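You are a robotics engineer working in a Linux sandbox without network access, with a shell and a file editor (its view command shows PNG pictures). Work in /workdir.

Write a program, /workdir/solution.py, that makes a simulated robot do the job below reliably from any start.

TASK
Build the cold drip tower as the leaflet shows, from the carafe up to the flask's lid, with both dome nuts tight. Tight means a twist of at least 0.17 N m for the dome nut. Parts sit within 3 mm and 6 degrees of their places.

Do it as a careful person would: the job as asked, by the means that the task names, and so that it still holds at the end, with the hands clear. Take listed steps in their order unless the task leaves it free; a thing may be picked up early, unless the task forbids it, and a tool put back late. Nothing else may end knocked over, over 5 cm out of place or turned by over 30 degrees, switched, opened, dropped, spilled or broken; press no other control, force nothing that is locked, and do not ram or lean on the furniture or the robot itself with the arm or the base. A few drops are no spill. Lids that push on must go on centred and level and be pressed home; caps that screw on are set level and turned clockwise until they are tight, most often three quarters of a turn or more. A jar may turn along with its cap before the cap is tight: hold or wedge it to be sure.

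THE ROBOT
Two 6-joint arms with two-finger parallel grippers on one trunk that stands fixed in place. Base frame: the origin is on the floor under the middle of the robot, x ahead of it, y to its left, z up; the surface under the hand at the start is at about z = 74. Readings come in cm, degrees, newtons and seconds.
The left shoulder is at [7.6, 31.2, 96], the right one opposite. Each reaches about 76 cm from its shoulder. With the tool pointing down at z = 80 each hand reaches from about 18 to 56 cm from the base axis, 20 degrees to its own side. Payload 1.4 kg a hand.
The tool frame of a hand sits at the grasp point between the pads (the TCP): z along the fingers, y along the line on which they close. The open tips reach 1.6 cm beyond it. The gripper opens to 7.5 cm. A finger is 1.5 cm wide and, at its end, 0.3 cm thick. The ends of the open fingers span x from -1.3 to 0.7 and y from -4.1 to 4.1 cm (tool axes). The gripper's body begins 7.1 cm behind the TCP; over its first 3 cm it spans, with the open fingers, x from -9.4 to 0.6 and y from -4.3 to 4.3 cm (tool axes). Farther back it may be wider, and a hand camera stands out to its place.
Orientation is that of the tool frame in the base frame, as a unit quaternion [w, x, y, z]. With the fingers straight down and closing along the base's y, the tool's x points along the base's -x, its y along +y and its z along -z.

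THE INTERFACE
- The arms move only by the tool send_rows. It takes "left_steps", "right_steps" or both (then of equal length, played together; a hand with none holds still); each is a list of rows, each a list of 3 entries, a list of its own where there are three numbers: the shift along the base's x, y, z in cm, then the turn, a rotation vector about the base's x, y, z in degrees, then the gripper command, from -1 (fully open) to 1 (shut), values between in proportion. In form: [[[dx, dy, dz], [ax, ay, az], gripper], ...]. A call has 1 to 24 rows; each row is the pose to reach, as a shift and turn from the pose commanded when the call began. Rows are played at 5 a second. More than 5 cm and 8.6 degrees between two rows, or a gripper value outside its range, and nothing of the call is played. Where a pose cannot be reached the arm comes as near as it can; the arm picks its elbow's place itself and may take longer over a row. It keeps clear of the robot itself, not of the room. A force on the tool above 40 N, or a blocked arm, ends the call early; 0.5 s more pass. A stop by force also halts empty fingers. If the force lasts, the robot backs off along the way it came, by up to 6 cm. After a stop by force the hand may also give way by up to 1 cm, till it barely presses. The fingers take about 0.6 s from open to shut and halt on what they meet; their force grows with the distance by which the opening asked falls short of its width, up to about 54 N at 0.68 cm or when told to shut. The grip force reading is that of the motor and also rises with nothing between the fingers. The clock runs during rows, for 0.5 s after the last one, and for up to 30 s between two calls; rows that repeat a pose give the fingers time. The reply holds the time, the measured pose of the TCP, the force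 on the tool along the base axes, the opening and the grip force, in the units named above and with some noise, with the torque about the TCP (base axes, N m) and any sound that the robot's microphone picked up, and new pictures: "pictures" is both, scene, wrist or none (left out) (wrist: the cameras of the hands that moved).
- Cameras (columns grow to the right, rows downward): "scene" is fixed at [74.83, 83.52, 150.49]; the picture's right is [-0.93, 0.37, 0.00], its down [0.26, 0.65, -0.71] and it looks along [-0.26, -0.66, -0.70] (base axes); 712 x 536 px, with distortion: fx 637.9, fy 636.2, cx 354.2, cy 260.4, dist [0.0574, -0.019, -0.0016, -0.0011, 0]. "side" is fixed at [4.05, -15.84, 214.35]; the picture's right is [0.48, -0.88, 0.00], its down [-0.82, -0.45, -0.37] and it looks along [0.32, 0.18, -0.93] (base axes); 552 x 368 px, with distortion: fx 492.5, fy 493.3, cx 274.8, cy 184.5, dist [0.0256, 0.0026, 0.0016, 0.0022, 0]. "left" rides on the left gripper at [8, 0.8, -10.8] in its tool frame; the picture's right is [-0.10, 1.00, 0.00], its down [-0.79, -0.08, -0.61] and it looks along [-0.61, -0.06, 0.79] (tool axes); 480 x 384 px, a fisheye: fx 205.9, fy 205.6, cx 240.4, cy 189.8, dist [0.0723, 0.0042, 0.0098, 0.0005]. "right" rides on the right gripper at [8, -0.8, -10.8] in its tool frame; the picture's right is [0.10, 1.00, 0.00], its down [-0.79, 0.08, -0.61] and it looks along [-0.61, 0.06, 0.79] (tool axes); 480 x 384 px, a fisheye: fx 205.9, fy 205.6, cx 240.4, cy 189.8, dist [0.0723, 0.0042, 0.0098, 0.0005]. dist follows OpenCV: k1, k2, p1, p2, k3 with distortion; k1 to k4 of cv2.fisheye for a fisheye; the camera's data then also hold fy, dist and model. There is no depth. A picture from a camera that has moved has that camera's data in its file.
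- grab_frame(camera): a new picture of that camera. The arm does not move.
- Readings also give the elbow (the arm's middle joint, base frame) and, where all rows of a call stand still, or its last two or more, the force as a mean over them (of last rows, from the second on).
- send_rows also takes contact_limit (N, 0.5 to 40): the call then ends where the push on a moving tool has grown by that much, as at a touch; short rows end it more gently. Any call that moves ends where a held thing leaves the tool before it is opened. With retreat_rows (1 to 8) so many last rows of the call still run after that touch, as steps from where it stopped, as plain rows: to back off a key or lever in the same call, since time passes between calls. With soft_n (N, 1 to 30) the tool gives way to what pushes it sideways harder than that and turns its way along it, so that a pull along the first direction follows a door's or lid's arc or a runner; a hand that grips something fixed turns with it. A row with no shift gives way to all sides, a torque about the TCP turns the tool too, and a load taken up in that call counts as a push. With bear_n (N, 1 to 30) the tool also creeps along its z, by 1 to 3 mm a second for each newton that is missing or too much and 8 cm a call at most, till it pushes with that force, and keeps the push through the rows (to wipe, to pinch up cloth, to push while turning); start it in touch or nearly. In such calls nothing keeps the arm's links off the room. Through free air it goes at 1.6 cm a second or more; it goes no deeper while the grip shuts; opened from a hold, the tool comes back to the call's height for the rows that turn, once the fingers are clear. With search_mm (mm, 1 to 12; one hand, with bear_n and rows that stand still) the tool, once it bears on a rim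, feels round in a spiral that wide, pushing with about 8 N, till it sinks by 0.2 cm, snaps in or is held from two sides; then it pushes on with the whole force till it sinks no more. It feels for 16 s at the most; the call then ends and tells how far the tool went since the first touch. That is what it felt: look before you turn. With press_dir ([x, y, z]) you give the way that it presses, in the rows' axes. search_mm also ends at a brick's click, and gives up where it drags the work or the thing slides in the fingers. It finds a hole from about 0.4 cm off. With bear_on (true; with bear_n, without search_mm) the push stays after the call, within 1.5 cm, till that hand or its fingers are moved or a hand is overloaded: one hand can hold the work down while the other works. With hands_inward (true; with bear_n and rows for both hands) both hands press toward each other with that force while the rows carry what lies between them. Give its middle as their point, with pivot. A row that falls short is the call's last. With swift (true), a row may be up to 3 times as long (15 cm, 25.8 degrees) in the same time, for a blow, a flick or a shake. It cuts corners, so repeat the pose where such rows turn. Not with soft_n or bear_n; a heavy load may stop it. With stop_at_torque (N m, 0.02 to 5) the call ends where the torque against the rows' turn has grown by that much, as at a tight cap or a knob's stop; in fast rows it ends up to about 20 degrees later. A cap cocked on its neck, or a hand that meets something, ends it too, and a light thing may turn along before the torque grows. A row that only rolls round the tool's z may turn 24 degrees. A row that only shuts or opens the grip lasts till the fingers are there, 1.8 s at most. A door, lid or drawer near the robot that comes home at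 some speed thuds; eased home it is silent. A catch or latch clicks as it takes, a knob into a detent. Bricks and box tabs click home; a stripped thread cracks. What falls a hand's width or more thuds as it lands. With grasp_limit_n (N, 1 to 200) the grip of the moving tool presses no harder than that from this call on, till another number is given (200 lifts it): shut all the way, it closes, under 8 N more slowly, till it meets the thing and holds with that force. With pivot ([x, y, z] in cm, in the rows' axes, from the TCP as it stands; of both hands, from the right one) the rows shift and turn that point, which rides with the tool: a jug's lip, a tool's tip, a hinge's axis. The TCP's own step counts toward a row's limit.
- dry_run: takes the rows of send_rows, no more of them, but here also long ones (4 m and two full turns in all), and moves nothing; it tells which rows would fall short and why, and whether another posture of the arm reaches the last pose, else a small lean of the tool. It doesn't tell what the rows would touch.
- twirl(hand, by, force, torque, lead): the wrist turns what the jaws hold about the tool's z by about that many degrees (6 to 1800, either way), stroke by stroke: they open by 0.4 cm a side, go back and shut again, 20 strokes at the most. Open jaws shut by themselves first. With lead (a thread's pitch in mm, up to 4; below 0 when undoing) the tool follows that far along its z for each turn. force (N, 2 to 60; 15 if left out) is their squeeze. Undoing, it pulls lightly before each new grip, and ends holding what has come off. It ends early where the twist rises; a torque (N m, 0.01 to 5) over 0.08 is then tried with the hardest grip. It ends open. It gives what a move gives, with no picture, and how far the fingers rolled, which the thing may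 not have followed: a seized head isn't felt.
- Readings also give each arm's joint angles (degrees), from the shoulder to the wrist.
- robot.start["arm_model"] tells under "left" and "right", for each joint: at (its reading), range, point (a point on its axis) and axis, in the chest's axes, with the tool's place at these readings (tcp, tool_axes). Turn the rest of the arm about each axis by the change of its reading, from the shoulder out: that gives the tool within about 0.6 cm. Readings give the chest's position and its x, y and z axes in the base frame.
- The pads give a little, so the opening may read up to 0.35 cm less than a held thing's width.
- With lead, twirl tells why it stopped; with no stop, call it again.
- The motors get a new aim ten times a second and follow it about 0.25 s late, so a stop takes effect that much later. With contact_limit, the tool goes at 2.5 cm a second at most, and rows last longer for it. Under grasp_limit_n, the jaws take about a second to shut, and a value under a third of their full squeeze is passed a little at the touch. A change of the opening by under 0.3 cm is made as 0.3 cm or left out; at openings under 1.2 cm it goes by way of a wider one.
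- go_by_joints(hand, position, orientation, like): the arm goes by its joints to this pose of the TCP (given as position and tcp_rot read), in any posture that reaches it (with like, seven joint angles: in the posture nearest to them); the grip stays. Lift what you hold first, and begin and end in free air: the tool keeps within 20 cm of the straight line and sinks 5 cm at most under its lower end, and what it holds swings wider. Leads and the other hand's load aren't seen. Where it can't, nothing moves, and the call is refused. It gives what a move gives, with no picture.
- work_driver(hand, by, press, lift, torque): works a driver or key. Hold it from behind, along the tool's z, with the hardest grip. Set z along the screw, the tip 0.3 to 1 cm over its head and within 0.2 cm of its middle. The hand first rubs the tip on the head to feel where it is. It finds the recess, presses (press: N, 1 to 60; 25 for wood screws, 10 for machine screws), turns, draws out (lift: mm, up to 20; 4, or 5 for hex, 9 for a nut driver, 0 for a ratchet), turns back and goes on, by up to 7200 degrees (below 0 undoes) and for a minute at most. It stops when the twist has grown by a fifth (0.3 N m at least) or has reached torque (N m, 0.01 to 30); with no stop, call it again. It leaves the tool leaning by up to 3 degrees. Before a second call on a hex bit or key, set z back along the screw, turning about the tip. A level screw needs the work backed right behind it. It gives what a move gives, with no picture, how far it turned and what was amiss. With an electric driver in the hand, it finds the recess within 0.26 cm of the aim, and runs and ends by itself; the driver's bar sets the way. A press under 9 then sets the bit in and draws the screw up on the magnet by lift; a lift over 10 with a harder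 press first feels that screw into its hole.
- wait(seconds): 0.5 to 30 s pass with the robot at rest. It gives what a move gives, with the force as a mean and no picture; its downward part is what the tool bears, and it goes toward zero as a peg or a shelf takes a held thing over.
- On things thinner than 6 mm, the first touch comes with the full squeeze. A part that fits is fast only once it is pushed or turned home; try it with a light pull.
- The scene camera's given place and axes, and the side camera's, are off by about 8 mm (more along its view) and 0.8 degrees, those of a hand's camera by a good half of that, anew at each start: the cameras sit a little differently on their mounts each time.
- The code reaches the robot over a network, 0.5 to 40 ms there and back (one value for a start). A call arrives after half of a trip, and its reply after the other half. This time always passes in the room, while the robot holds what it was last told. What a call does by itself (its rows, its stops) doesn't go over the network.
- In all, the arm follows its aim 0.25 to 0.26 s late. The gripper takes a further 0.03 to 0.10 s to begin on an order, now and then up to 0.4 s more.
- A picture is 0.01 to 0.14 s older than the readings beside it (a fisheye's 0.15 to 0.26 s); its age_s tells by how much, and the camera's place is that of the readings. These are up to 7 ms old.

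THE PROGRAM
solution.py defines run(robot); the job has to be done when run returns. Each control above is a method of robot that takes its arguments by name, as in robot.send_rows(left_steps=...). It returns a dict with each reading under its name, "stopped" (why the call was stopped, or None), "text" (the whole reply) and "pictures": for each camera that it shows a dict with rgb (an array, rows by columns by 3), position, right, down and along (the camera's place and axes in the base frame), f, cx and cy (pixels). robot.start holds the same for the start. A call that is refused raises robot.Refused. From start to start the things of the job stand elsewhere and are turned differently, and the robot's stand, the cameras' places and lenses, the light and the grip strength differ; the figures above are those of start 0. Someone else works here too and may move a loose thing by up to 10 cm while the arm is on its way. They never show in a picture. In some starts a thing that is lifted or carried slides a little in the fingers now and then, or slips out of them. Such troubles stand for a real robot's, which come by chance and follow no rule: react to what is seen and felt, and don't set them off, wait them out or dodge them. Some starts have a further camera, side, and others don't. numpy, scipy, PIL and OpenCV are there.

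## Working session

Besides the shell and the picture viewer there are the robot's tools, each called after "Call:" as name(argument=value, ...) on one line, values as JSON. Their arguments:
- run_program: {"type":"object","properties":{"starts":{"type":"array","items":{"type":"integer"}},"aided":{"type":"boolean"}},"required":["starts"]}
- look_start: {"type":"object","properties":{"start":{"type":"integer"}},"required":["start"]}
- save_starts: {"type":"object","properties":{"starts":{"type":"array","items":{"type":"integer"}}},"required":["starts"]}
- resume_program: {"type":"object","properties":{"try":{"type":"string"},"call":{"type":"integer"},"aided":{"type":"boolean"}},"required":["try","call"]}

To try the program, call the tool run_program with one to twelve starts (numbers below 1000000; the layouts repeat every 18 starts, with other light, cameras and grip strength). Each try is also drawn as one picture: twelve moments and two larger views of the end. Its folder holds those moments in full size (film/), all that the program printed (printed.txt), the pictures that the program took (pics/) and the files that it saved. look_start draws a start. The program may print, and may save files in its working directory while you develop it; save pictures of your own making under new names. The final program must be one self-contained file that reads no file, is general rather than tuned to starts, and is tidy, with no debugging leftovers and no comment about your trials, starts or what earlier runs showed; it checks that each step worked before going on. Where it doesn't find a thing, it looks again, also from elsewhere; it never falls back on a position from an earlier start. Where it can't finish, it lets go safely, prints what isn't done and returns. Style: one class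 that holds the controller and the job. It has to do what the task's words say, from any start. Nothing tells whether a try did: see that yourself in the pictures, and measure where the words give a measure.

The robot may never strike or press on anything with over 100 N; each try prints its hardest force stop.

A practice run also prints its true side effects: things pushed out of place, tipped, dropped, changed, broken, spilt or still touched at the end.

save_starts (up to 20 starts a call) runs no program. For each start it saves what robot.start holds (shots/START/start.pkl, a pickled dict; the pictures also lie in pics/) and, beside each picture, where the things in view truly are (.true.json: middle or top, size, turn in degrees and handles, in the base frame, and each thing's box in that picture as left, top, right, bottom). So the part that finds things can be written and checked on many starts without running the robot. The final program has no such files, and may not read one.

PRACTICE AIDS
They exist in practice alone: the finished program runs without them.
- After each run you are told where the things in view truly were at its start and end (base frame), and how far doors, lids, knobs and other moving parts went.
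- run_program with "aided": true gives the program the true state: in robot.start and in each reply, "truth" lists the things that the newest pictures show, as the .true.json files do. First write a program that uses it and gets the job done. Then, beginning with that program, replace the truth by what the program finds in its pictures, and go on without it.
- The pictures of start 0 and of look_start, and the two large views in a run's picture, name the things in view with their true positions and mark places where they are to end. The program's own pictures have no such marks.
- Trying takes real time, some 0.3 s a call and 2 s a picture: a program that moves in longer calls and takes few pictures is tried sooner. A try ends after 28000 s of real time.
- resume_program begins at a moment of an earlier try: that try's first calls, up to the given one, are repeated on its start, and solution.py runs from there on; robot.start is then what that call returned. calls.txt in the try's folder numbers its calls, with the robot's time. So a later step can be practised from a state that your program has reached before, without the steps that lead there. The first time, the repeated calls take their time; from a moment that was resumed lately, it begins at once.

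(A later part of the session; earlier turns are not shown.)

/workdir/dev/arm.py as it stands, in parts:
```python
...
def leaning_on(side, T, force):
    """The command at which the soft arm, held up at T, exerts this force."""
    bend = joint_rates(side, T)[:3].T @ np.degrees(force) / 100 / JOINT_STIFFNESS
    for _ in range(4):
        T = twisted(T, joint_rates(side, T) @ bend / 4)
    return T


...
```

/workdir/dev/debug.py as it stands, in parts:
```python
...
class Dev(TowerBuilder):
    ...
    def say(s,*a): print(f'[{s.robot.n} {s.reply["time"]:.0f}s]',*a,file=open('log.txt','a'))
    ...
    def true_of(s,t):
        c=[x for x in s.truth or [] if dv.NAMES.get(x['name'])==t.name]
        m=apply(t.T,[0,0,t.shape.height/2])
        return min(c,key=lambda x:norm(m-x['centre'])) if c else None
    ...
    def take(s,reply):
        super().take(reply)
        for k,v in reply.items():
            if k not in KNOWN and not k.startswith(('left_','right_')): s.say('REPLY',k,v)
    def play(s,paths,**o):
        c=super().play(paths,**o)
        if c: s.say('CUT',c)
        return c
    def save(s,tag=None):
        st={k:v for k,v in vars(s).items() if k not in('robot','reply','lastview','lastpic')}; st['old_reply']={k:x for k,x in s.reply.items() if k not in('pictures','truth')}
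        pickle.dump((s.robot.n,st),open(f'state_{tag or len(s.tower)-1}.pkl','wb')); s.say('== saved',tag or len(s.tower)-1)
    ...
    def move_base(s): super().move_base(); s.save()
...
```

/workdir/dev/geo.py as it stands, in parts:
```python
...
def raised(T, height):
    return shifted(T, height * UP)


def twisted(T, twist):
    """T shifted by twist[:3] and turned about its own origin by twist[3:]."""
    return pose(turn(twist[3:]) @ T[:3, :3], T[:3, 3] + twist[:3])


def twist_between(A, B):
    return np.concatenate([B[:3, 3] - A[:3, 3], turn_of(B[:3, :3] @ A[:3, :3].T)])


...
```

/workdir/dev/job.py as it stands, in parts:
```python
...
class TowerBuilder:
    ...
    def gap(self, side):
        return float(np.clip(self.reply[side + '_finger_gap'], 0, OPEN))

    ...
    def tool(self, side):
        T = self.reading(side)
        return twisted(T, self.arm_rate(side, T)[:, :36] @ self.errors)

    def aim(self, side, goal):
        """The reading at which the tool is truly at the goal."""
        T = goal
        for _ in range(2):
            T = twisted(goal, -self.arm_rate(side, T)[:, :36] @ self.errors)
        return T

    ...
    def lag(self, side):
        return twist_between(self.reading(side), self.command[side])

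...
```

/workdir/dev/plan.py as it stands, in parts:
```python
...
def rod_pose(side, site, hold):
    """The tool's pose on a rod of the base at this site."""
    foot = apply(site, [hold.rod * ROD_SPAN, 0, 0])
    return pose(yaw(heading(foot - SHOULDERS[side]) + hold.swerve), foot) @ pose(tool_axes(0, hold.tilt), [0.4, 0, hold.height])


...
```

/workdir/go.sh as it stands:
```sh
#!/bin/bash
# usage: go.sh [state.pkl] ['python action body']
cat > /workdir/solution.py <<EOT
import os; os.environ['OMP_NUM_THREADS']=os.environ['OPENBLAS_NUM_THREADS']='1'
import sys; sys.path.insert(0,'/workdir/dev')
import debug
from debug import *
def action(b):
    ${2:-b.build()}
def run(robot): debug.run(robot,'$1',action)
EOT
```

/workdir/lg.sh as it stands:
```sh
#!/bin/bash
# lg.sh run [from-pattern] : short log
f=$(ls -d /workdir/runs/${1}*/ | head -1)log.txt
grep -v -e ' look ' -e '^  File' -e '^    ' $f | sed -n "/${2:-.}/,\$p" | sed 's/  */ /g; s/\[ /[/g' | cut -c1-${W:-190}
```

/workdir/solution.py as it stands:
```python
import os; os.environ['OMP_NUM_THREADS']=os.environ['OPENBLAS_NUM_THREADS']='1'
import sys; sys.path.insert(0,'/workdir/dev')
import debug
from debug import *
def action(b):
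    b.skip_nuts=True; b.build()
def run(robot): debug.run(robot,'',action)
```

```bash
cd /workdir && W=260 ./lg.sh 039_start1/ 2>/dev/null| head -5;  grep -v '^  File' runs/039_start1/log.txt | sed 's/  */ /g' | cut -c1-220 | sed -n 1,90p
```

```text
[1 2s] REPLY left joints allow a turn about the tool's z of [80.0, -170.0]
[1 2s] REPLY right joints allow a turn about the tool's z of [80.0, -160.0]
[2 4s] REPLY left joints allow a turn about the tool's z of [110.0, -130.0]
[2 4s] REPLY right joints allow a turn about the tool's z of [110.0, -140.0]
[3 4s] f0 find l ['base'] base:0.84/0.9/190 base err[0.98 0.96 0. ] lean 0.0/0
[3 4s] f1 find l ['tray'] tray:0.94/0.8/46 tray [42.47 38.8 ] 89
[4 4s] f1 find r ['tray'] tray:0.73/0.6/57 tray [ 44.85 -24. ] 89
[5 9s] REPLY left joints allow a turn about the tool's z of [130.0, -120.0]
[6 9s] f2 look l base:0.85/0.8/198 
[6 9s] f3 find l ['flask', 'beaker', 'carafe'] flas:0.90/0.7/74 beak:0.88/0.8/74 cara:0.90/0.8/61 flask err[ 0.21 -0.09 0.05] lean 0.1/0 | beaker err[ 0.29 -0.03 -0.01] lean 0.1/0 | carafe err[ 0.36 -0. -0.03] lean 0.1/0
[6 9s] f3 find l ['dish', 'collar', 'filter'] dish:1.00/1.0/61 coll:1.00/1.0/53 filt:0.96/1.0/50 dish err[0.32 0.05 0.05] lean 0.0/0 | collar err[ 0.38 0.05 -0.01] lean 0.0/0 | filter err[0.42 0.01 0.04] lean 0.0/0
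[6 9s] f3 find l ['seal'] seal:1.00/1.0/51 seal err[0.31 0.09 0.03] lean 0.1/0
[6 9s] f3 find l ['lid'] lid:0.84/1.0/87 lid err[0.28 0.09 0.04] lean 0.1/0
[7 12s] REPLY right joints allow a turn about the tool's z of [120.0, -130.0]
[8 12s] f3 look r base:0.91/0.8/211 flas:0.86/0.7/43 
[8 12s] f4 find r ['shelf', 'shelf'] shel:0.98/0.9/141 shel:1.00/0.9/123 shelf err[ 0.33 0.14 -0.23] lean 0.6/0 | shelf err[ 0.38 0.12 -0.25] lean 5.5/5
[8 12s] f4 find r ['spacer', 'spacer'] spac:0.91/0.9/56 spac:0.98/0.9/60 spacer err[0.28 0.11 0.05] lean 0.0/0 | spacer err[0.22 0.16 0.05] lean 0.0/0
[8 12s] f4 find r ['valve'] valv:0.94/1.0/60 valve err[ 0.27 0.1 -0.02] lean 0.1/0
[8 12s] f4 find r ['nut', 'nut'] nut:1.00/0.9/42 nut:1.00/0.9/44 nut err[ 0.23 0.07 -0.02] lean 0.0/0 | nut err[ 0.31 0.12 -0.02] lean 0.0/0
[8 12s] == saved survey
[8 12s] == saved 0
[8 12s] pick carafe left az -15 tilt 45 worst 1.0 [53. 45.97 74.39]
[9 20s] REPLY left joints allow a turn about the tool's z of [90.0, -150.0]
[10 20s] f4 look l beak:0.94/0.8/142 filt:1.00/1.0/71 flas:0.86/0.8/104 shel:0.91/0.9/33 cara:0.93/0.8/146 err[ 0.5 -0.02 -0.04] lean 0.1/0
[11 21s] REPLY left joints allow a turn about the tool's z of [90.0, -150.0]
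[12 22s] REPLY left joints allow a turn about the tool's z of [90.0, -150.0]
[13 22s] f5 look l coll:1.00/1.0/75 filt:0.84/0.9/132 beak:0.77/0.7/92 flas:0.93/0.7/106 cara:0.92/0.9/99 err[ 0.52 -0.04 -0.04] lean 0.1/0
[14 24s] REPLY left joints allow a turn about the tool's z of [90.0, -150.0]
[15 26s] REPLY left joints allow a turn about the tool's z of [90.0, -150.0]
[16 27s] REPLY left joints allow a turn about the tool's z of [90.0, -150.0]
[17 29s] REPLY left joints allow a turn about the tool's z of [90.0, -150.0]
[17 29s] REPLY stopped in row 6 (left hand) the held thing left the tool; the commanded pose is now the measured one
[17 29s] CUT stopped in row 6 (left hand): the held thing left the tool; the commanded pose is now the measured one
[17 29s] TROUBLE RuntimeError('stopped in row 6 (left hand): the held thing left the tool; the commanded pose is now the measured one') drive:306 < glide:311 < pick:470 < fetch:506 < add_part:694 < persist:776
[17 29s] == saved t1
[17 29s] FIND AGAIN carafe [53.05 45.79 78.42]
[18 31s] REPLY left joints allow a turn about the tool's z of [80.0, -160.0]
[19 33s] REPLY left joints allow a turn about the tool's z of [120.0, -120.0]
[20 33s] f6 look l flas:0.91/0.7/93 beak:0.76/0.6/82 lid:-? filt:1.00/1.0/32 
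[20 33s] TRUTH elsewhere carafe [46.5, 47.4, 78.7] tilt 0 yaw -89.0
[20 33s] TRUTH elsewhere collar [41.2, 46.5, 75.5] tilt 0 yaw -85.0
[20 33s] f7 find l ['carafe'] 
[21 35s] REPLY left joints allow a turn about the tool's z of [120.0, -120.0]
[22 35s] f7 look l flas:0.92/0.6/100 beak:0.83/0.7/93 lid:-? filt:1.00/1.0/38 
[22 35s] f8 find l ['carafe'] 
[23 37s] REPLY left joints allow a turn about the tool's z of [130.0, -120.0]
[24 37s] f8 look l base:0.89/0.8/169 flas:0.88/0.7/74 lid:0.82/1.0/89 beak:0.90/0.8/76 
[24 37s] f9 find l ['carafe'] 
[25 38s] REPLY right joints allow a turn about the tool's z of [120.0, -130.0]
[26 38s] f9 look r shel:0.99/0.9/141 spac:1.00/0.9/60 spac:0.89/0.9/56 base:0.92/0.8/208 
[26 38s] f10 find r ['carafe'] 
[27 41s] REPLY left joints allow a turn about the tool's z of [130.0, -120.0]
[28 41s] f10 look l base:0.91/0.8/202 flas:0.92/0.7/81 shel:0.99/0.9/97 beak:0.92/0.7/65 
[28 41s] f11 find l ['carafe'] 
[29 45s] REPLY left joints allow a turn about the tool's z of [170.0, -70.0]
[30 45s] f11 look l flas:0.92/0.9/126 beak:0.83/0.5/100 lid:-? dish:-? 
[30 45s] f12 find l ['carafe'] 
[31 47s] REPLY left joints allow a turn about the tool's z of [180.0, -60.0]
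[32 47s] f12 look l flas:0.92/0.7/98 lid:0.93/1.0/87 beak:0.90/0.7/79 dish:1.00/1.0/66 
[32 47s] f13 find l ['carafe'] 
[33 50s] REPLY right joints allow a turn about the tool's z of [170.0, -70.0]
[34 50s] f13 look r spac:0.91/0.7/66 shel:0.96/0.9/141 shel:0.95/0.9/128 spac:1.00/1.0/52 
[34 50s] f14 find r ['carafe'] 
[35 53s] REPLY left joints allow a turn about the tool's z of [180.0, -60.0]
[36 53s] f14 look l base:0.94/0.8/243 shel:0.90/0.9/110 spac:0.92/0.9/48 flas:0.87/0.7/64 
[36 53s] f15 find l ['carafe'] 
[37 57s] REPLY left joints allow a turn about the tool's z of [80.0, -160.0]
[38 57s] f15 look l flas:0.88/0.7/84 beak:0.88/0.7/83 base:0.89/0.9/172 lid:0.74/1.0/77 
[38 57s] f16 find l ['carafe'] 
[39 59s] REPLY left joints allow a turn about the tool's z of [70.0, -170.0]
[40 59s] f16 look l flas:0.90/0.7/79 base:0.91/0.9/195 lid:0.80/1.0/81 beak:0.90/0.8/76 
[40 59s] f17 find l ['carafe'] 
[41 63s] REPLY right joints allow a turn about the tool's z of [70.0, -170.0]
[42 63s] f17 look r base:0.93/0.8/142 shel:0.95/1.0/135 spac:0.97/0.7/64 shel:0.94/0.9/131 
[42 63s] f18 find r ['carafe'] 
[43 66s] REPLY left joints allow a turn about the tool's z of [70.0, -170.0]
[44 66s] f18 look l base:0.91/0.8/243 flas:0.93/0.9/59 dish:-? shel:0.92/0.9/64 
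[44 66s] f19 find l ['carafe'] 
[44 66s] TROUBLE RuntimeError('cannot find: carafe') search:413 < find_again:734 < recover:768 < persist:775
[44 66s] == saved t2
[45 68s] REPLY left joints allow a turn about the tool's z of [130.0, -120.0]
[46 68s] f19 look l base:0.95/0.9/204 flas:0.89/0.7/81 shel:0.98/0.9/98 beak:0.92/0.8/49 
[46 68s] f20 find l ['carafe'] 
[47 71s] REPLY left joints allow a turn about the tool's z of [130.0, -120.0]
[48 71s] f20 look l base:0.88/0.8/183 flas:0.87/0.7/74 lid:0.75/1.0/89 beak:0.90/0.8/74 
[48 71s] f21 find l ['carafe'] 
[49 74s] REPLY right joints allow a turn about the tool's z of [120.0, -130.0]
[50 74s] f21 look r shel:0.95/0.9/141 spac:0.97/0.9/60 spac:0.88/0.9/56 base:0.88/0.8/206 
[50 74s] f22 find r ['carafe'] 
[51 77s] REPLY left joints allow a turn about the tool's z of [130.0, -120.0]
```

```bash
cd /workdir && python3 - <<'E'
import re
p='dev/debug.py'; s=open(p).read()
s=s.replace("""not k.startswith(('left_','right_')): s.say""","""not k.startswith(('left_','right_','stops so','stopped in')) and 'joints allow' not in k: s.say""")
open(p,'w').write(s)
E
cat > lg.sh <<'E'
#!/bin/bash
# lg.sh run [from-pattern] : short log
f=$(ls -d /workdir/runs/${1}*/ | head -1)log.txt
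[ -d /workdir/runs/$1 ] && f=/workdir/runs/$1/log.txt
grep -v -e "${X:- look }" -e '^  File' -e '^    ' -e 'joints allow' -e 'stops so far' -e 'REPLY stopped' $f | sed -n "/${2:-.}/,\$p" | sed 's/  */ /g; s/\[ /[/g' | cut -c1-${W:-190}
E
sed -n 12,24p runs/039_start1/calls.txt | cut -c1-300; cd dev; python3 show.py 039_start1/ all 0 5 6 7
```

```text
12 22.5 s send_rows
13 22.5 s grab_frame
14 24.1 s send_rows
15 26.0 s send_rows
16 27.0 s send_rows
17 28.9 s send_rows
18 31.1 s send_rows
19 33.4 s send_rows
20 33.4 s grab_frame
21 34.9 s send_rows
22 34.9 s grab_frame
23 36.8 s send_rows
24 36.8 s grab_frameTraceback (most recent call last):
  File "/workdir/dev/show.py", line 15, in <module>
    v=frame(run,i)
  File "/workdir/dev/show.py", line 5, in frame
    d=glob.glob(f'/workdir/runs/{run}*')[0]; f=pickle.load(open(f'{d}/f{i:03d}.pkl','rb'))
                                                           ~~~~^^^^^^^^^^^^^^^^^^^^^^^^^^
NotADirectoryError: [Errno 20] Not a directory: '/workdir/runs/039_start1/f055.pkl/f005.pkl'
```

View /workdir/v/s.png

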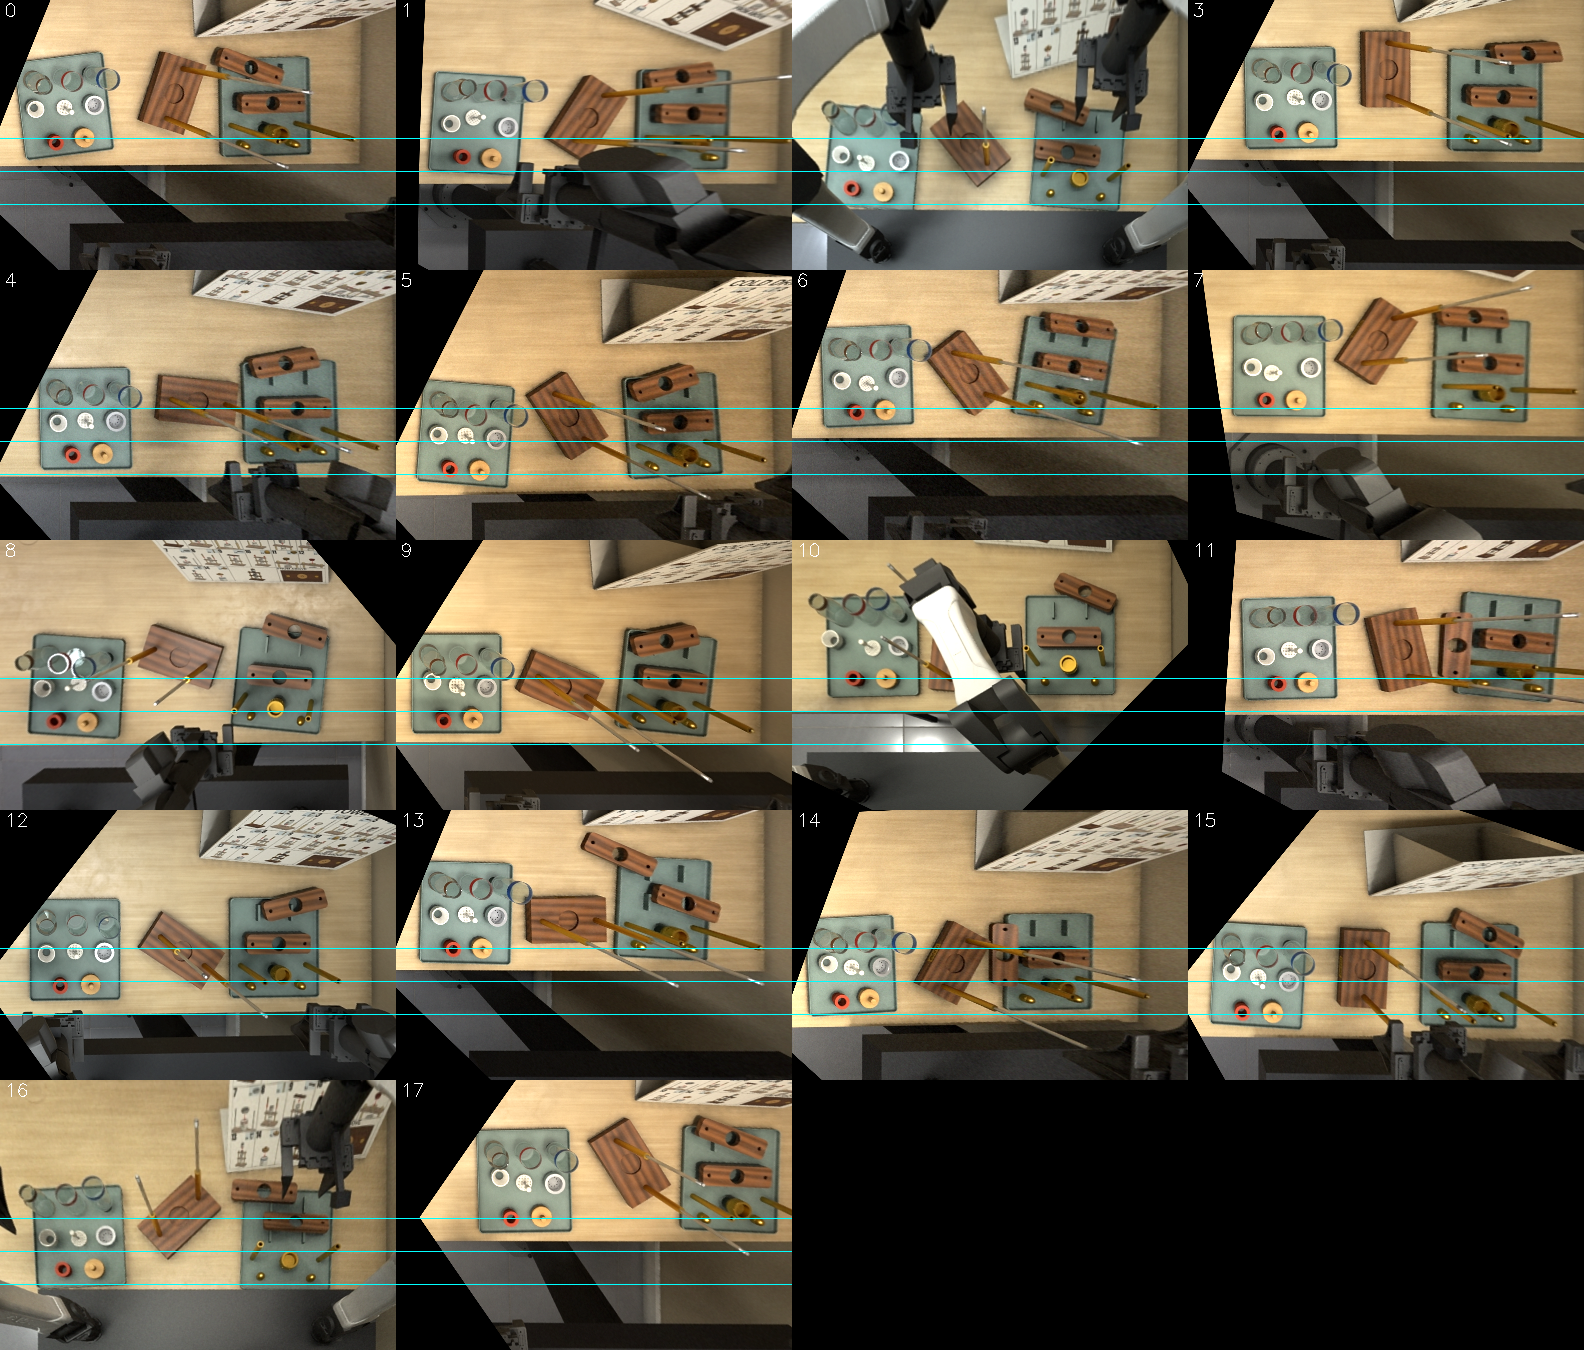

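```bash
cd /workdir/dev && sed -i "s|d=glob.glob(f'/workdir/runs/{run}\*')\[0\];|d=sorted(glob.glob(f'/workdir/runs/{run}*'))[0];|" show.py && python3 show.py 039_start1 all 0 5 6 7 && ls ../runs/039_start1/film | head -20
```

```text
00_0s.png
01_20s.png
02_37s.png
03_59s.png
04_77s.png
05_96s.png
06_111s.png
07_139s.png
08_165s.png
09_198s.png
10_234s.png
11_257s.png
```

View /workdir/v/s.png

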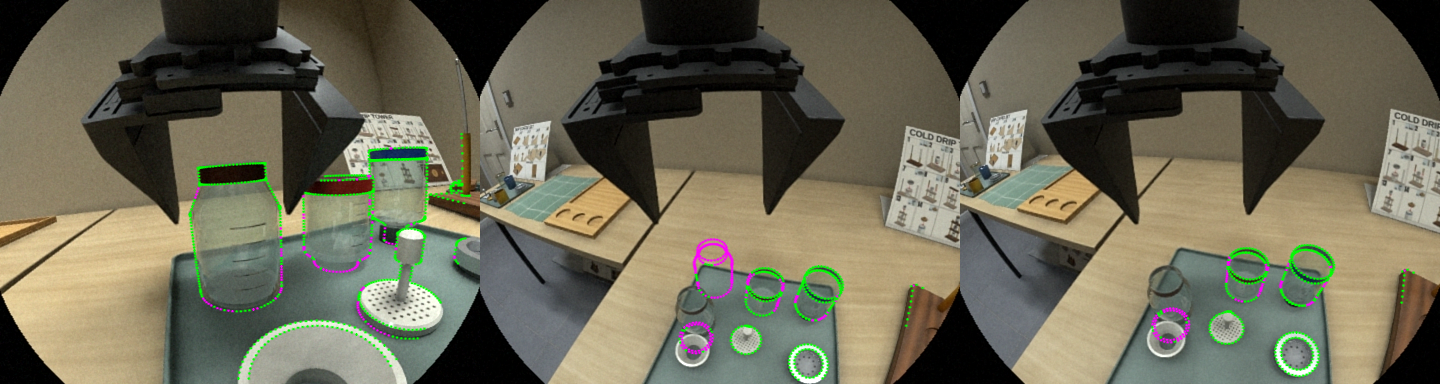

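```bash
cd /workdir && X='xxxx' W=330 ./lg.sh 039_start3 'saved survey' | head -30; X='xxxx' W=330 ./lg.sh 039_start11 'saved survey' | head -24; cat runs/039_start3/printed.txt | head
```

```text
[8 12s] == saved survey
[11 26s] f4 look l shel:0.94/1.0/16 shel:0.76/0.9/112 base:0.74/1.0/126 err[0.23 0.14 0.02] lean 0.0/0
[13 28s] f5 look r flas:0.76/0.7/55 dish:0.69/0.8/74 beak:0.77/0.8/34 lid:0.86/0.6/64 base:0.97/0.9/215 err[0.2 0.34 0.03] lean 0.1/0
[15 30s] f6 look l shel:0.85/1.0/113 base:0.83/0.9/96 err[0.2 0.34 0.03] lean 0.1/0
[17 31s] f7 look r flas:0.82/0.8/48 dish:0.83/0.7/76 beak:0.82/0.7/36 lid:0.91/0.8/44 base:0.94/0.9/165 err[0.22 0.35 0.03] lean 0.1/0
[20 36s] CUT stopped in row 7 (left hand): the arm was blocked; the commanded pose is now the measured one
[22 40s] TROUBLE RuntimeError('stopped in row 7 (left hand): the arm was blocked; the commanded pose is now the measured one') drive:306 < move:821 < carry:827 < move_base:806 < persist:776
[22 40s] == saved t1
[22 40s] FIND TOWER
[25 44s] f8 look l base:0.84/0.9/206 flas:0.82/0.6/63 cara:0.86/0.7/45 shel:0.77/0.8/67 
[25 44s] f9 find l ['base'] base:0.82/0.9/206 base err[0.39 0.19 0. ] lean 0.0/0
[25 44s] err[0.38 0.19 0. ] lean 0.0/0
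[29 54s] f9 look l shel:1.00/1.0/13 shel:0.76/1.0/112 base:0.75/1.0/122 err[0.33 0.21 0. ] lean 0.0/0
[31 56s] f10 look r flas:0.71/0.8/48 dish:0.70/0.8/71 beak:0.76/0.7/35 lid:0.81/0.6/66 base:0.95/0.9/177 err[0.27 0.31 0.01] lean 0.0/0
[35 59s] f11 look l shel:0.80/0.9/113 base:0.88/0.9/96 err[0.27 0.31 0.01] lean 0.0/0
[37 60s] f12 look r flas:0.89/0.8/47 dish:0.72/0.8/77 beak:0.81/0.7/35 lid:0.89/0.7/54 base:0.95/0.9/179 err[0.26 0.34 0.02] lean 0.0/0
[40 66s] CUT stopped in row 7 (right hand): the arm was blocked; the commanded pose is now the measured one
[42 69s] TROUBLE RuntimeError('stopped in row 7 (right hand): the arm was blocked; the commanded pose is now the measured one') drive:306 < move:821 < carry:827 < move_base:806 < persist:776
[42 69s] == saved t2
[42 69s] FIND TOWER
[45 75s] f13 look l base:0.79/0.8/200 flas:0.84/0.6/62 cara:0.87/0.8/44 lid:1.00/1.0/14 
[45 75s] f14 find l ['base'] base:0.79/0.8/200 base err[0.45 0.14 -0. ] lean 0.0/0
[45 75s] err[0.45 0.14 -0. ] lean 0.0/0
[49 84s] f14 look l shel:1.00/1.0/14 shel:0.79/1.0/112 base:0.71/1.0/119 err[0.39 0.17 0. ] lean 0.0/0
[51 85s] f15 look r flas:0.74/0.8/42 dish:0.67/0.8/71 beak:0.82/0.8/35 lid:0.85/0.6/66 base:0.96/0.9/173 err[0.33 0.27 0.01] lean 0.0/0
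[53 87s] f16 look l shel:0.80/1.0/113 base:0.88/1.0/105 err[0.33 0.27 0.01] lean 0.0/0
[55 88s] f17 look r flas:0.85/0.8/42 dish:0.82/0.8/76 beak:0.80/0.7/35 lid:0.91/0.7/48 base:0.94/0.9/164 err[0.34 0.27 0.01] lean 0.0/0
[58 94s] CUT stopped in row 7 (right hand): the arm was blocked; the commanded pose is now the measured one
[60 97s] TROUBLE RuntimeError('stopped in row 7 (right hand): the arm was blocked; the commanded pose is now the measured one') drive:306 < move:821 < carry:827 < move_base:806 < persist:776
[60 97s] == saved t3
[8 12s] == saved survey
[11 26s] f4 look l shel:0.99/0.8/76 spac:-? shel:0.98/1.0/87 base:0.94/0.9/109 err[0.13 -0.33 0.01] lean 0.0/0
[13 28s] f5 look r flas:0.89/0.9/58 lid:0.81/0.7/54 dish:0.67/0.8/62 beak:0.78/0.8/35 base:0.90/0.9/238 err[0.15 -0.17 0.02] lean 0.1/0
[15 30s] f6 look l shel:1.00/1.0/40 base:0.98/0.9/89 err[0.15 -0.18 0.02] lean 0.1/0
[17 31s] f7 look r flas:0.91/0.9/45 lid:0.80/0.7/66 dish:0.65/0.8/67 beak:0.62/0.8/36 base:0.94/0.9/193 err[0.18 -0.18 0.03] lean 0.1/0
[20 36s] CUT stopped in row 7 (left hand): the arm was blocked; the commanded pose is now the measured one
[22 39s] TROUBLE RuntimeError('stopped in row 7 (left hand): the arm was blocked; the commanded pose is now the measured one') drive:306 < move:821 < carry:827 < move_base:806 < persist:776
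[22 39s] == saved t1
[22 39s] FIND TOWER
[26 47s] f8 look l base:0.88/0.8/210 flas:0.92/0.7/63 shel:0.99/0.9/102 cara:0.92/0.8/18 
[26 47s] f9 find l ['base'] base:0.89/0.8/211 base err[0.51 -0.13 0. ] lean 0.0/0
[26 47s] err[0.5 -0.13 0. ] lean 0.0/0
[29 59s] f9 look l shel:0.96/0.8/65 shel:0.99/1.0/79 base:0.89/0.9/130 err[0.45 -0.14 0. ] lean 0.0/0
[32 62s] f10 look r flas:0.65/0.6/58 lid:0.80/0.6/62 dish:0.71/0.8/63 beak:0.71/0.8/35 base:0.91/0.9/206 err[0.37 -0.06 0.01] lean 0.0/0
[34 64s] f11 look l shel:1.00/1.0/49 base:0.97/0.9/90 err[0.37 -0.07 0.01] lean 0.0/0
[36 65s] f12 look r flas:0.86/0.8/42 lid:0.77/0.6/64 dish:0.60/0.8/67 beak:0.75/0.8/35 base:0.95/0.9/184 err[0.36 -0.05 0.02] lean 0.0/0
[39 70s] CUT stopped in row 7 (left hand): the arm was blocked; the commanded pose is now the measured one
[41 73s] TROUBLE RuntimeError('stopped in row 7 (left hand): the arm was blocked; the commanded pose is now the measured one') drive:306 < move:821 < carry:827 < move_base:806 < persist:776
[41 73s] == saved t2
[41 73s] FIND TOWER
[45 80s] f13 look l base:0.90/0.8/207 flas:0.92/0.7/63 shel:0.99/0.9/100 cara:0.89/0.8/18 
[45 80s] f14 find l ['base'] base:0.92/0.8/208 base err[0.56 -0.14 0. ] lean 0.0/0
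[45 80s] err[0.56 -0.14 0. ] lean 0.0/0
[48 93s] f14 look l shel:0.97/0.8/70 spac:-? shel:0.99/1.0/86 spac:-? base:0.87/0.9/125 err[0.45 -0.14 0.01] lean 0.0/0
Stopped: stopped in row 7 (right hand): the arm was blocked; the commanded pose is now the measured one. Not done: carafe, collar, shelf, beaker, filter, dish, spacer, spacer, shelf, nut, nut, valve, seal, flask, lid
parts 0 wall 254 cpu 34
```

View /workdir/runs/039_start3/film.png

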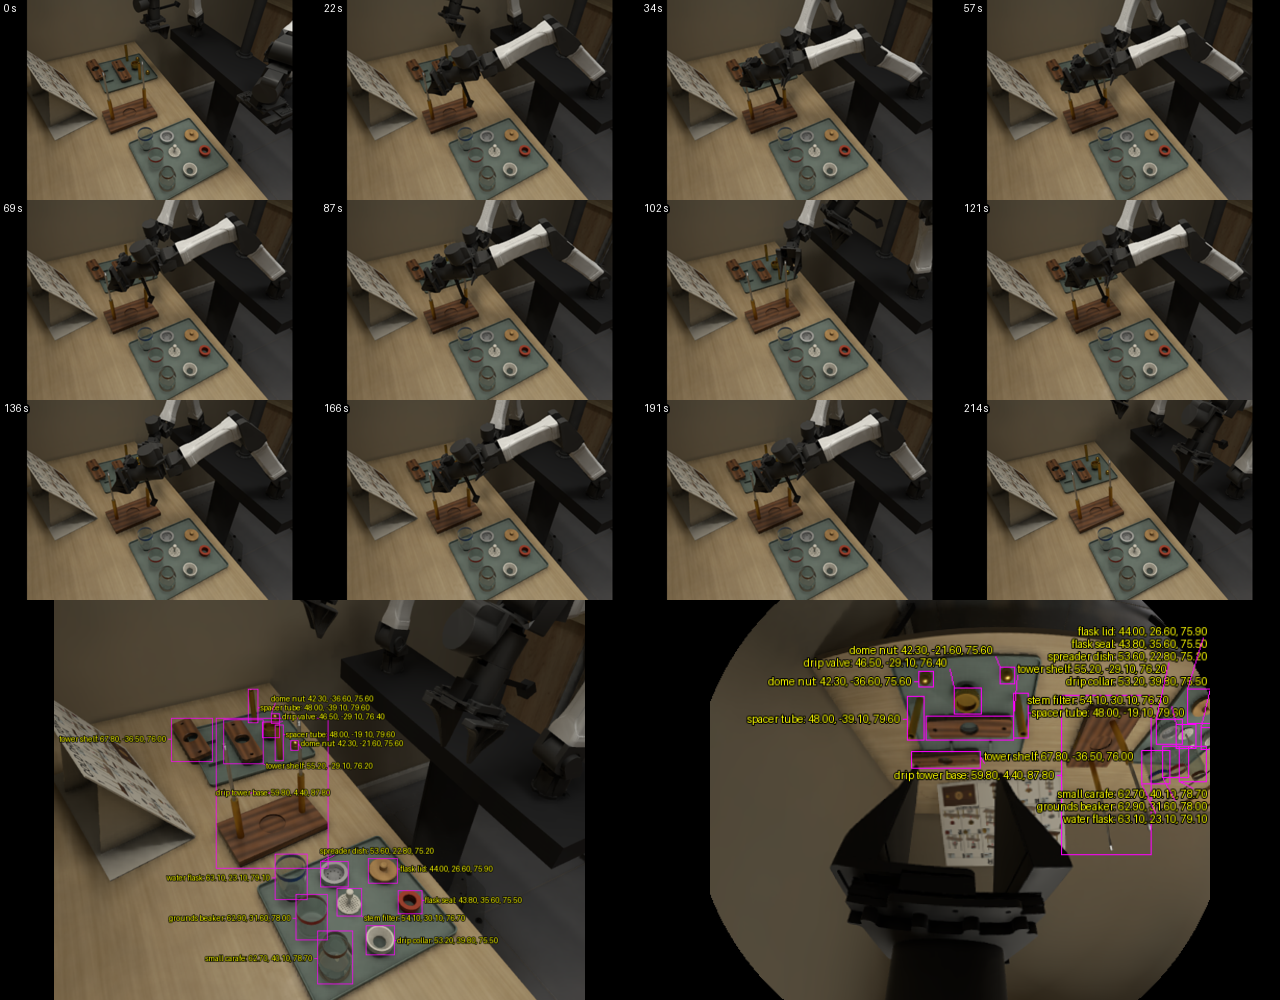

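```bash
cd /workdir && cat > dev/carry1.py <<'E'
from debug import *
def carry(self, base, site, holds):
    leads = {side: self.lag(side) for side in SIDES}
    self.say('holds',holds,leads, 'gaps',[self.gap(h) for h in SIDES]); self.save('grip')
    def move(stages):
        cut=self.play({side: [twisted(leaning_on(side, self.aim(side, rod_pose(side, T, holds[side])), share * BASE_WEIGHT / 2 * UP), leads[side])
                               for T, share in stages] for side in SIDES})
        self.truth=self.robot.grab_frame(camera='scene').get('truth'); x=self.true_of(base)
        self.say(stages[-1][1],stages[-1][0][2,3],cut,(x['centre'],x['yaw'],x['tilt'],x['foot_top_z'][0]))
        for h in SIDES: self.say('     ',h,'lag',self.lag(h),'off',twist_between(rod_pose(h,base.T,holds[h]),self.tool(h)),'F',self.reply[h+'_contact_force'],self.reply[h+'_torque'])
        if cut: self.say(self.reply['text']); raise ValueError
    for height,share in [(0,.2),(0,.4),(0,.6),(0,.8),(0,1),(.3,1),(.6,1),(1,1),(1.5,1),(2,1)]:
        move([(raised(base.T, height * CARRY_HEIGHT), share)]*3)
    raise ValueError
def act(b):
    Dev.carry=carry; b.move_base()
E
./go.sh /workdir/runs/039_start3/state_survey.pkl 'import carry1; carry1.act(b)'
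```

```text
(no output)
```

Call:
resume_program(try="039_start3", call=8, aided=true)

```text
start 3: the program ran to its end; ended at 44 s after 30 calls; force stops 0; side effects: none; picture: runs/040_start3/film.png
truly, at the start (base frame, cm): drip tower base middle [62.8, 3.7, 87.8], turned 0.0 degrees; small carafe middle [62.7, 40.1, 78.7], turned -89.0 degrees; drip collar middle [53.2, 39.8, 75.5], turned -89.0 degrees; tower shelf middle [67.8, -36.5, 76.0], turned 93.0 degrees; tower shelf middle [55.2, -29.1, 76.2], turned -90.0 degrees; spacer tube middle [48.0, -19.1, 79.6], turned -90.0 degrees; spacer tube middle [48.0, -39.1, 79.6], turned -90.0 degrees; grounds beaker middle [62.9, 31.6, 78.0], turned -89.0 degrees; stem filter middle [54.1, 30.1, 76.7], turned 95.0 degrees; spreader dish middle [53.6, 22.8, 75.2], turned -89.0 degrees; drip valve middle [46.5, -29.1, 76.4], turned -90.0 degrees; flask seal middle [43.8, 35.6, 75.5], turned -89.0 degrees; water flask middle [63.1, 23.1, 79.1], turned -89.0 degrees; flask lid middle [44.0, 26.6, 75.9], turned -89.0 degrees; dome nut middle [42.3, -21.6, 75.6], turned 90.0 degrees; dome nut middle [42.3, -36.6, 75.6], turned 90.0 degrees
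truly, at the end (base frame, cm): drip tower base middle [62.3, 3.8, 87.8], turned 1.0 degrees; small carafe middle [62.7, 40.1, 78.7], turned -89.0 degrees; drip collar middle [53.2, 39.8, 75.5], turned -89.0 degrees; tower shelf middle [67.8, -36.5, 76.0], turned 93.0 degrees; tower shelf middle [55.2, -29.1, 76.2], turned -90.0 degrees; spacer tube middle [48.0, -19.1, 79.6], turned -90.0 degrees; spacer tube middle [48.0, -39.1, 79.6], turned -90.0 degrees; grounds beaker middle [62.9, 31.6, 78.0], turned -89.0 degrees; stem filter middle [54.1, 30.1, 76.7], turned 95.0 degrees; spreader dish middle [53.6, 22.8, 75.2], turned -89.0 degrees; drip valve middle [46.5, -29.1, 76.4], turned -90.0 degrees; flask seal middle [43.8, 35.6, 75.5], turned -89.0 degrees; water flask middle [63.1, 23.1, 79.1], turned -89.0 degrees; flask lid middle [44.0, 26.6, 75.9], turned -89.0 degrees; dome nut middle [42.3, -36.6, 75.6], turned 90.0 degrees; tower parts tray middle [53.9, 31.3, 75.1], turned -89.0 degrees
ValueError() at part 1
parts 0 wall 37 cpu 4
```

```bash
cd /workdir && grep -v ' look ' runs/040_start3/log.txt | sed 's/  */ /g; s/\[ /[/g' | cut -c1-330 | head -50
```

```text
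[19 31s] holds {'left': namespace(rod=1, height=22, tilt=72, swerve=-20), 'right': namespace(rod=-1, height=17, tilt=80, swerve=20)} {'left': array([0.01, -0.05, -0.36, 0.09, 0.23, -0.07]), 'right': array([0.08, 0.14, -0.09, 0.24, 0.26, -0.45])} gaps [0.65, 0.68]
[19 31s] == saved grip
[21 32s] 0.2 74.03330323616142 None ([62.8, 3.7, 87.8], 0.0, 0, 74.0)
[21 32s] left lag [0.29 -0.21 1.15 -0.74 -2.07 -0.27] off [0.06 0. 0.07 0.04 -0.08 0.04] F [-3.6, 2.1, -1.0] [-0.02, -0.1, -0.01]
[21 32s] right lag [0.38 0.37 1.38 1.65 -2.08 -0.49] off [0.03 -0.01 -0.05 -0.18 0.16 0.12] F [-1.8, -2.4, -0.2] [-0.12, -0.13, 0.04]
[23 33s] 0.4 74.03330323616142 None ([62.8, 3.7, 87.8], 0.0, 0, 74.0)
[23 33s] left lag [0.63 -0.32 2.66 -1.47 -4.38 -0.24] off [0.03 -0.03 0.16 -0.01 -0.14 -0.14] F [-1.3, 1.2, -1.4] [0.04, 0.0, 0.01]
[23 33s] right lag [0.68 0.55 2.72 2.79 -4.12 -0.42] off [0.04 -0. 0.02 -0.11 0.02 0.12] F [-2.1, -1.9, -1.8] [-0.09, -0.14, 0.03]
[25 34s] 0.6 74.03330323616142 None ([62.8, 3.8, 87.8], 0.0, 0, 74.0)
[25 34s] left lag [0.88 -0.42 4.18 -2.13 -6.63 -0.47] off [0.04 -0.06 0.24 -0.14 -0.28 -0.07] F [-0.3, 1.1, -2.8] [0.0, -0.01, 0.02]
[25 34s] right lag [0.93 0.66 4.07 3.96 -6.24 -0.16] off [0.07 0.07 0.08 -0.09 -0.07 -0.05] F [-2.0, -1.4, -3.4] [-0.07, -0.08, 0.05]
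[27 36s] 0.8 74.03330323616142 None ([62.8, 3.8, 87.8], 0.0, 0, 74.0)
[27 36s] left lag [1.09 -0.54 5.73 -2.8 -8.77 -0.65] off [0.06 -0.05 0.31 -0.23 -0.52 -0.06] F [-3.1, 1.2, -5.3] [-0.02, -0.06, -0.01]
[27 36s] right lag [1.14 0.81 5.43 5.12 -8.35 -0.05] off [0.1 0.08 0.16 -0.05 -0.15 -0.08] F [-1.6, -1.2, -5.6] [-0.07, -0.13, -0.05]
[29 37s] 1 74.03330323616142 None ([62.8, 3.8, 87.8], 0.0, 0, 74.0)
[29 37s] left lag [1.27 -0.61 7.28 -3.64 -11.12 -0.73] off [0.08 -0.09 0.38 -0.16 -0.55 -0.14] F [-4.3, 0.9, -5.8] [-0.05, -0.05, -0.03]
[29 37s] right lag [1.32 0.9 6.78 6.32 -10.37 0.1 ] off [0.13 0.13 0.24 -0.06 -0.33 -0.14] F [-2.5, -1.5, -5.5] [-0.08, -0.01, -0.04]
[31 38s] 1 74.63330323616141 None ([62.8, 3.8, 87.8], 0.0, 0, 74.0)
[31 38s] left lag [1.2 -0.62 7.85 -3.87 -11.46 -0.79] off [0.1 -0.07 0.41 0.07 -0.2 -0.09] F [-3.6, 1.1, -6.8] [-0.02, -0.1, -0.05]
[31 38s] right lag [1.3 0.85 7.35 6.32 -10.38 0.1 ] off [0.12 0.16 0.29 -0.06 -0.33 -0.14] F [-1.2, -1.3, -7.1] [0.07, -0.2, -0.02]
[33 39s] 1 75.23330323616142 None ([62.7, 3.9, 87.8], 0.0, 0, 74.0)
[33 39s] left lag [1.21 -0.67 8.43 -4.01 -12.02 -0.87] off [0.04 0. 0.43 0.21 0.35 -0.01] F [-2.9, 1.3, -8.1] [-0.07, -0.07, -0.1]
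[33 39s] right lag [1.3 0.85 7.87 6.66 -10.87 0.14] off [0.09 0.14 0.39 -0.39 0.14 -0.18] F [-0.2, -0.7, -8.6] [0.04, -0.22, 0.01]
[34 41s] CUT stopped in row 3 (left hand): the arm was blocked; the commanded pose is now the measured one
[35 41s] 1 76.03330323616142 stopped in row 3 (left hand): the arm was blocked; the commanded pose is now the measured one ([62.4, 3.8, 87.9], 1.0, 0, 74.0)
[35 41s] left lag [0. 0. 0. 0. 0. 0.] off [-0.24 0.25 0.07 1.31 2.47 0.01] F [-8.7, 2.8, -2.9] [0.04, -0.23, 0.0]
[35 41s] right lag [0. 0. 0. 0. 0. 0.] off [-0.3 -0.03 0.07 -1.63 1.61 0.07] F [-2.3, -1.7, -1.0] [-0.04, -0.28, -0.14]
[35 41s] time: 40.7
left_position: [70.86, 3.82, 95.84]
left_tcp_rot: [0.521, 0.287, 0.773, -0.22]
left_contact_force: [-8.7, 2.8, -2.9]
left_mean force: [-5.08, 1.39, -9.19]
left_torque: [0.04, -0.23, 0.0]
left_finger_gap: 0.65
left_gripper_force: 54.8
left_joint angles: [16.7, 61.7, 0.0, 41.4, 10.2, 65.4, -7.7]
left_elbow: [30.19, 22.71, 108.5]
right_position: [54.61, 4.54, 91.72]
right_tcp_rot: [0.563, -0.338, 0.693, 0.297]
right_contact_force: [-2.3, -1.7, -1.0]
right_mean force: [-0.5, -0.59, -9.11]
right_torque: [-0.04, -0.28, -0.14]
right_finger_gap: 0.68
right_gripper_force: 55.1
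right_joint angles: [29.0, 38.6, 0.0, 104.3, -40.8, 65.7, -3.1]
right_elbow: [22.08, -20.99, 116.6]
left joints allow a turn about the tool's z of: [110.0, -120.0]
right joints allow a turn about the tool's z of: [120.0, -110.0]
chest position: [-0.0, 0.01, 96.0]
chest axes: [[1.0, 0.0, 0.0001], [0.0, 1.0, 0.0], [-0.0001, 0.0, 1.0]]
```

```bash
cd /workdir && cat dev/flask1.py; ls runs | tail -12; grep -h -i 'lag' runs/038*/log.txt runs/037*/log.txt runs/036*/log.txt | grep -v miss | sed 's/  */ /g; s/\[ /[/g' | cut -c1-250 | head -30; grep -l -i blocked runs/*/log.txt runs/*/printed.txt
```

```text
from debug import *
def push_test(b,side,t,step,forces):
    lead=b.lag(side); T0=b.tool(side); h=b.height(t,step)
    for F in forces:
        goal=twisted(leaning_on(side,b.aim(side,b.above(t,step,h)),-F*UP),lead*[1,1,0,1,1,1])
        b.drive({side:steps_between(b.command[side],goal,.5,3)+[goal]*2})
        b.loosen(t,spread_of(.1,.3,1.5)); b.inspect(side,t,step.support); x=b.true_of(t); y=b.true_of(step.support)
        h=b.height(t,step)
        b.say(F,'h %.2f'%h,'F',b.reply.get(side+'_mean force'),x['centre'],x['tilt'],x['foot_top_z'],y and (y['centre'],y['tilt']),'gap',b.gap(side),[(k,v) for k,v in b.reply.items() if 'sound' in k or 'hear' in k or 'micro' in k])
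    b.approach(side,b.above(t,step,h),lead)
def go(b,name,height,forces):
    step=Record(support=b.tower[-1],offset=np.array([0,0,height]),entry=HANDLING[name].entry); b.step=step
    s=[t for t in b.things if t.name==name][0]
    plan=plan_transfer(s,b.place(step),step.entry,b.obstacles(None,s)); side=plan.side
    b.pick(side,s,plan.grasp)
    try: b.seat(side,s,step)
    except RuntimeError as e: b.say(repr(e))
    b.say('posture',posture(side,b.reading(side)).angles)
    push_test(b,side,s,step,forces)
    b.let_go(side,s); 
    try: b.check_seat(side,s,step)
    except RuntimeError as e: b.say(repr(e))
    b.say(b.true_of(s)); b.tower.append(s); b.save()
def both(b):
    HANDLING['flask'].short=1.2; HANDLING['flask'].squeeze=40; HANDLING['lid'].squeeze=50
    go(b,'flask',-0.5,(2,6,10,14,18))
    go(b,'lid',8.85,(2,6,10,14))
032_start4
033_start4
034_start4
035_start4
036_start4
037_start4
038_start4
039_start1
039_start11
039_start2
039_start3
040_start3
runs/014_start4/log.txt
runs/039_start11/log.txt
runs/039_start3/log.txt
runs/040_start3/log.txt
runs/039_start11/printed.txt
runs/039_start3/printed.txt
```

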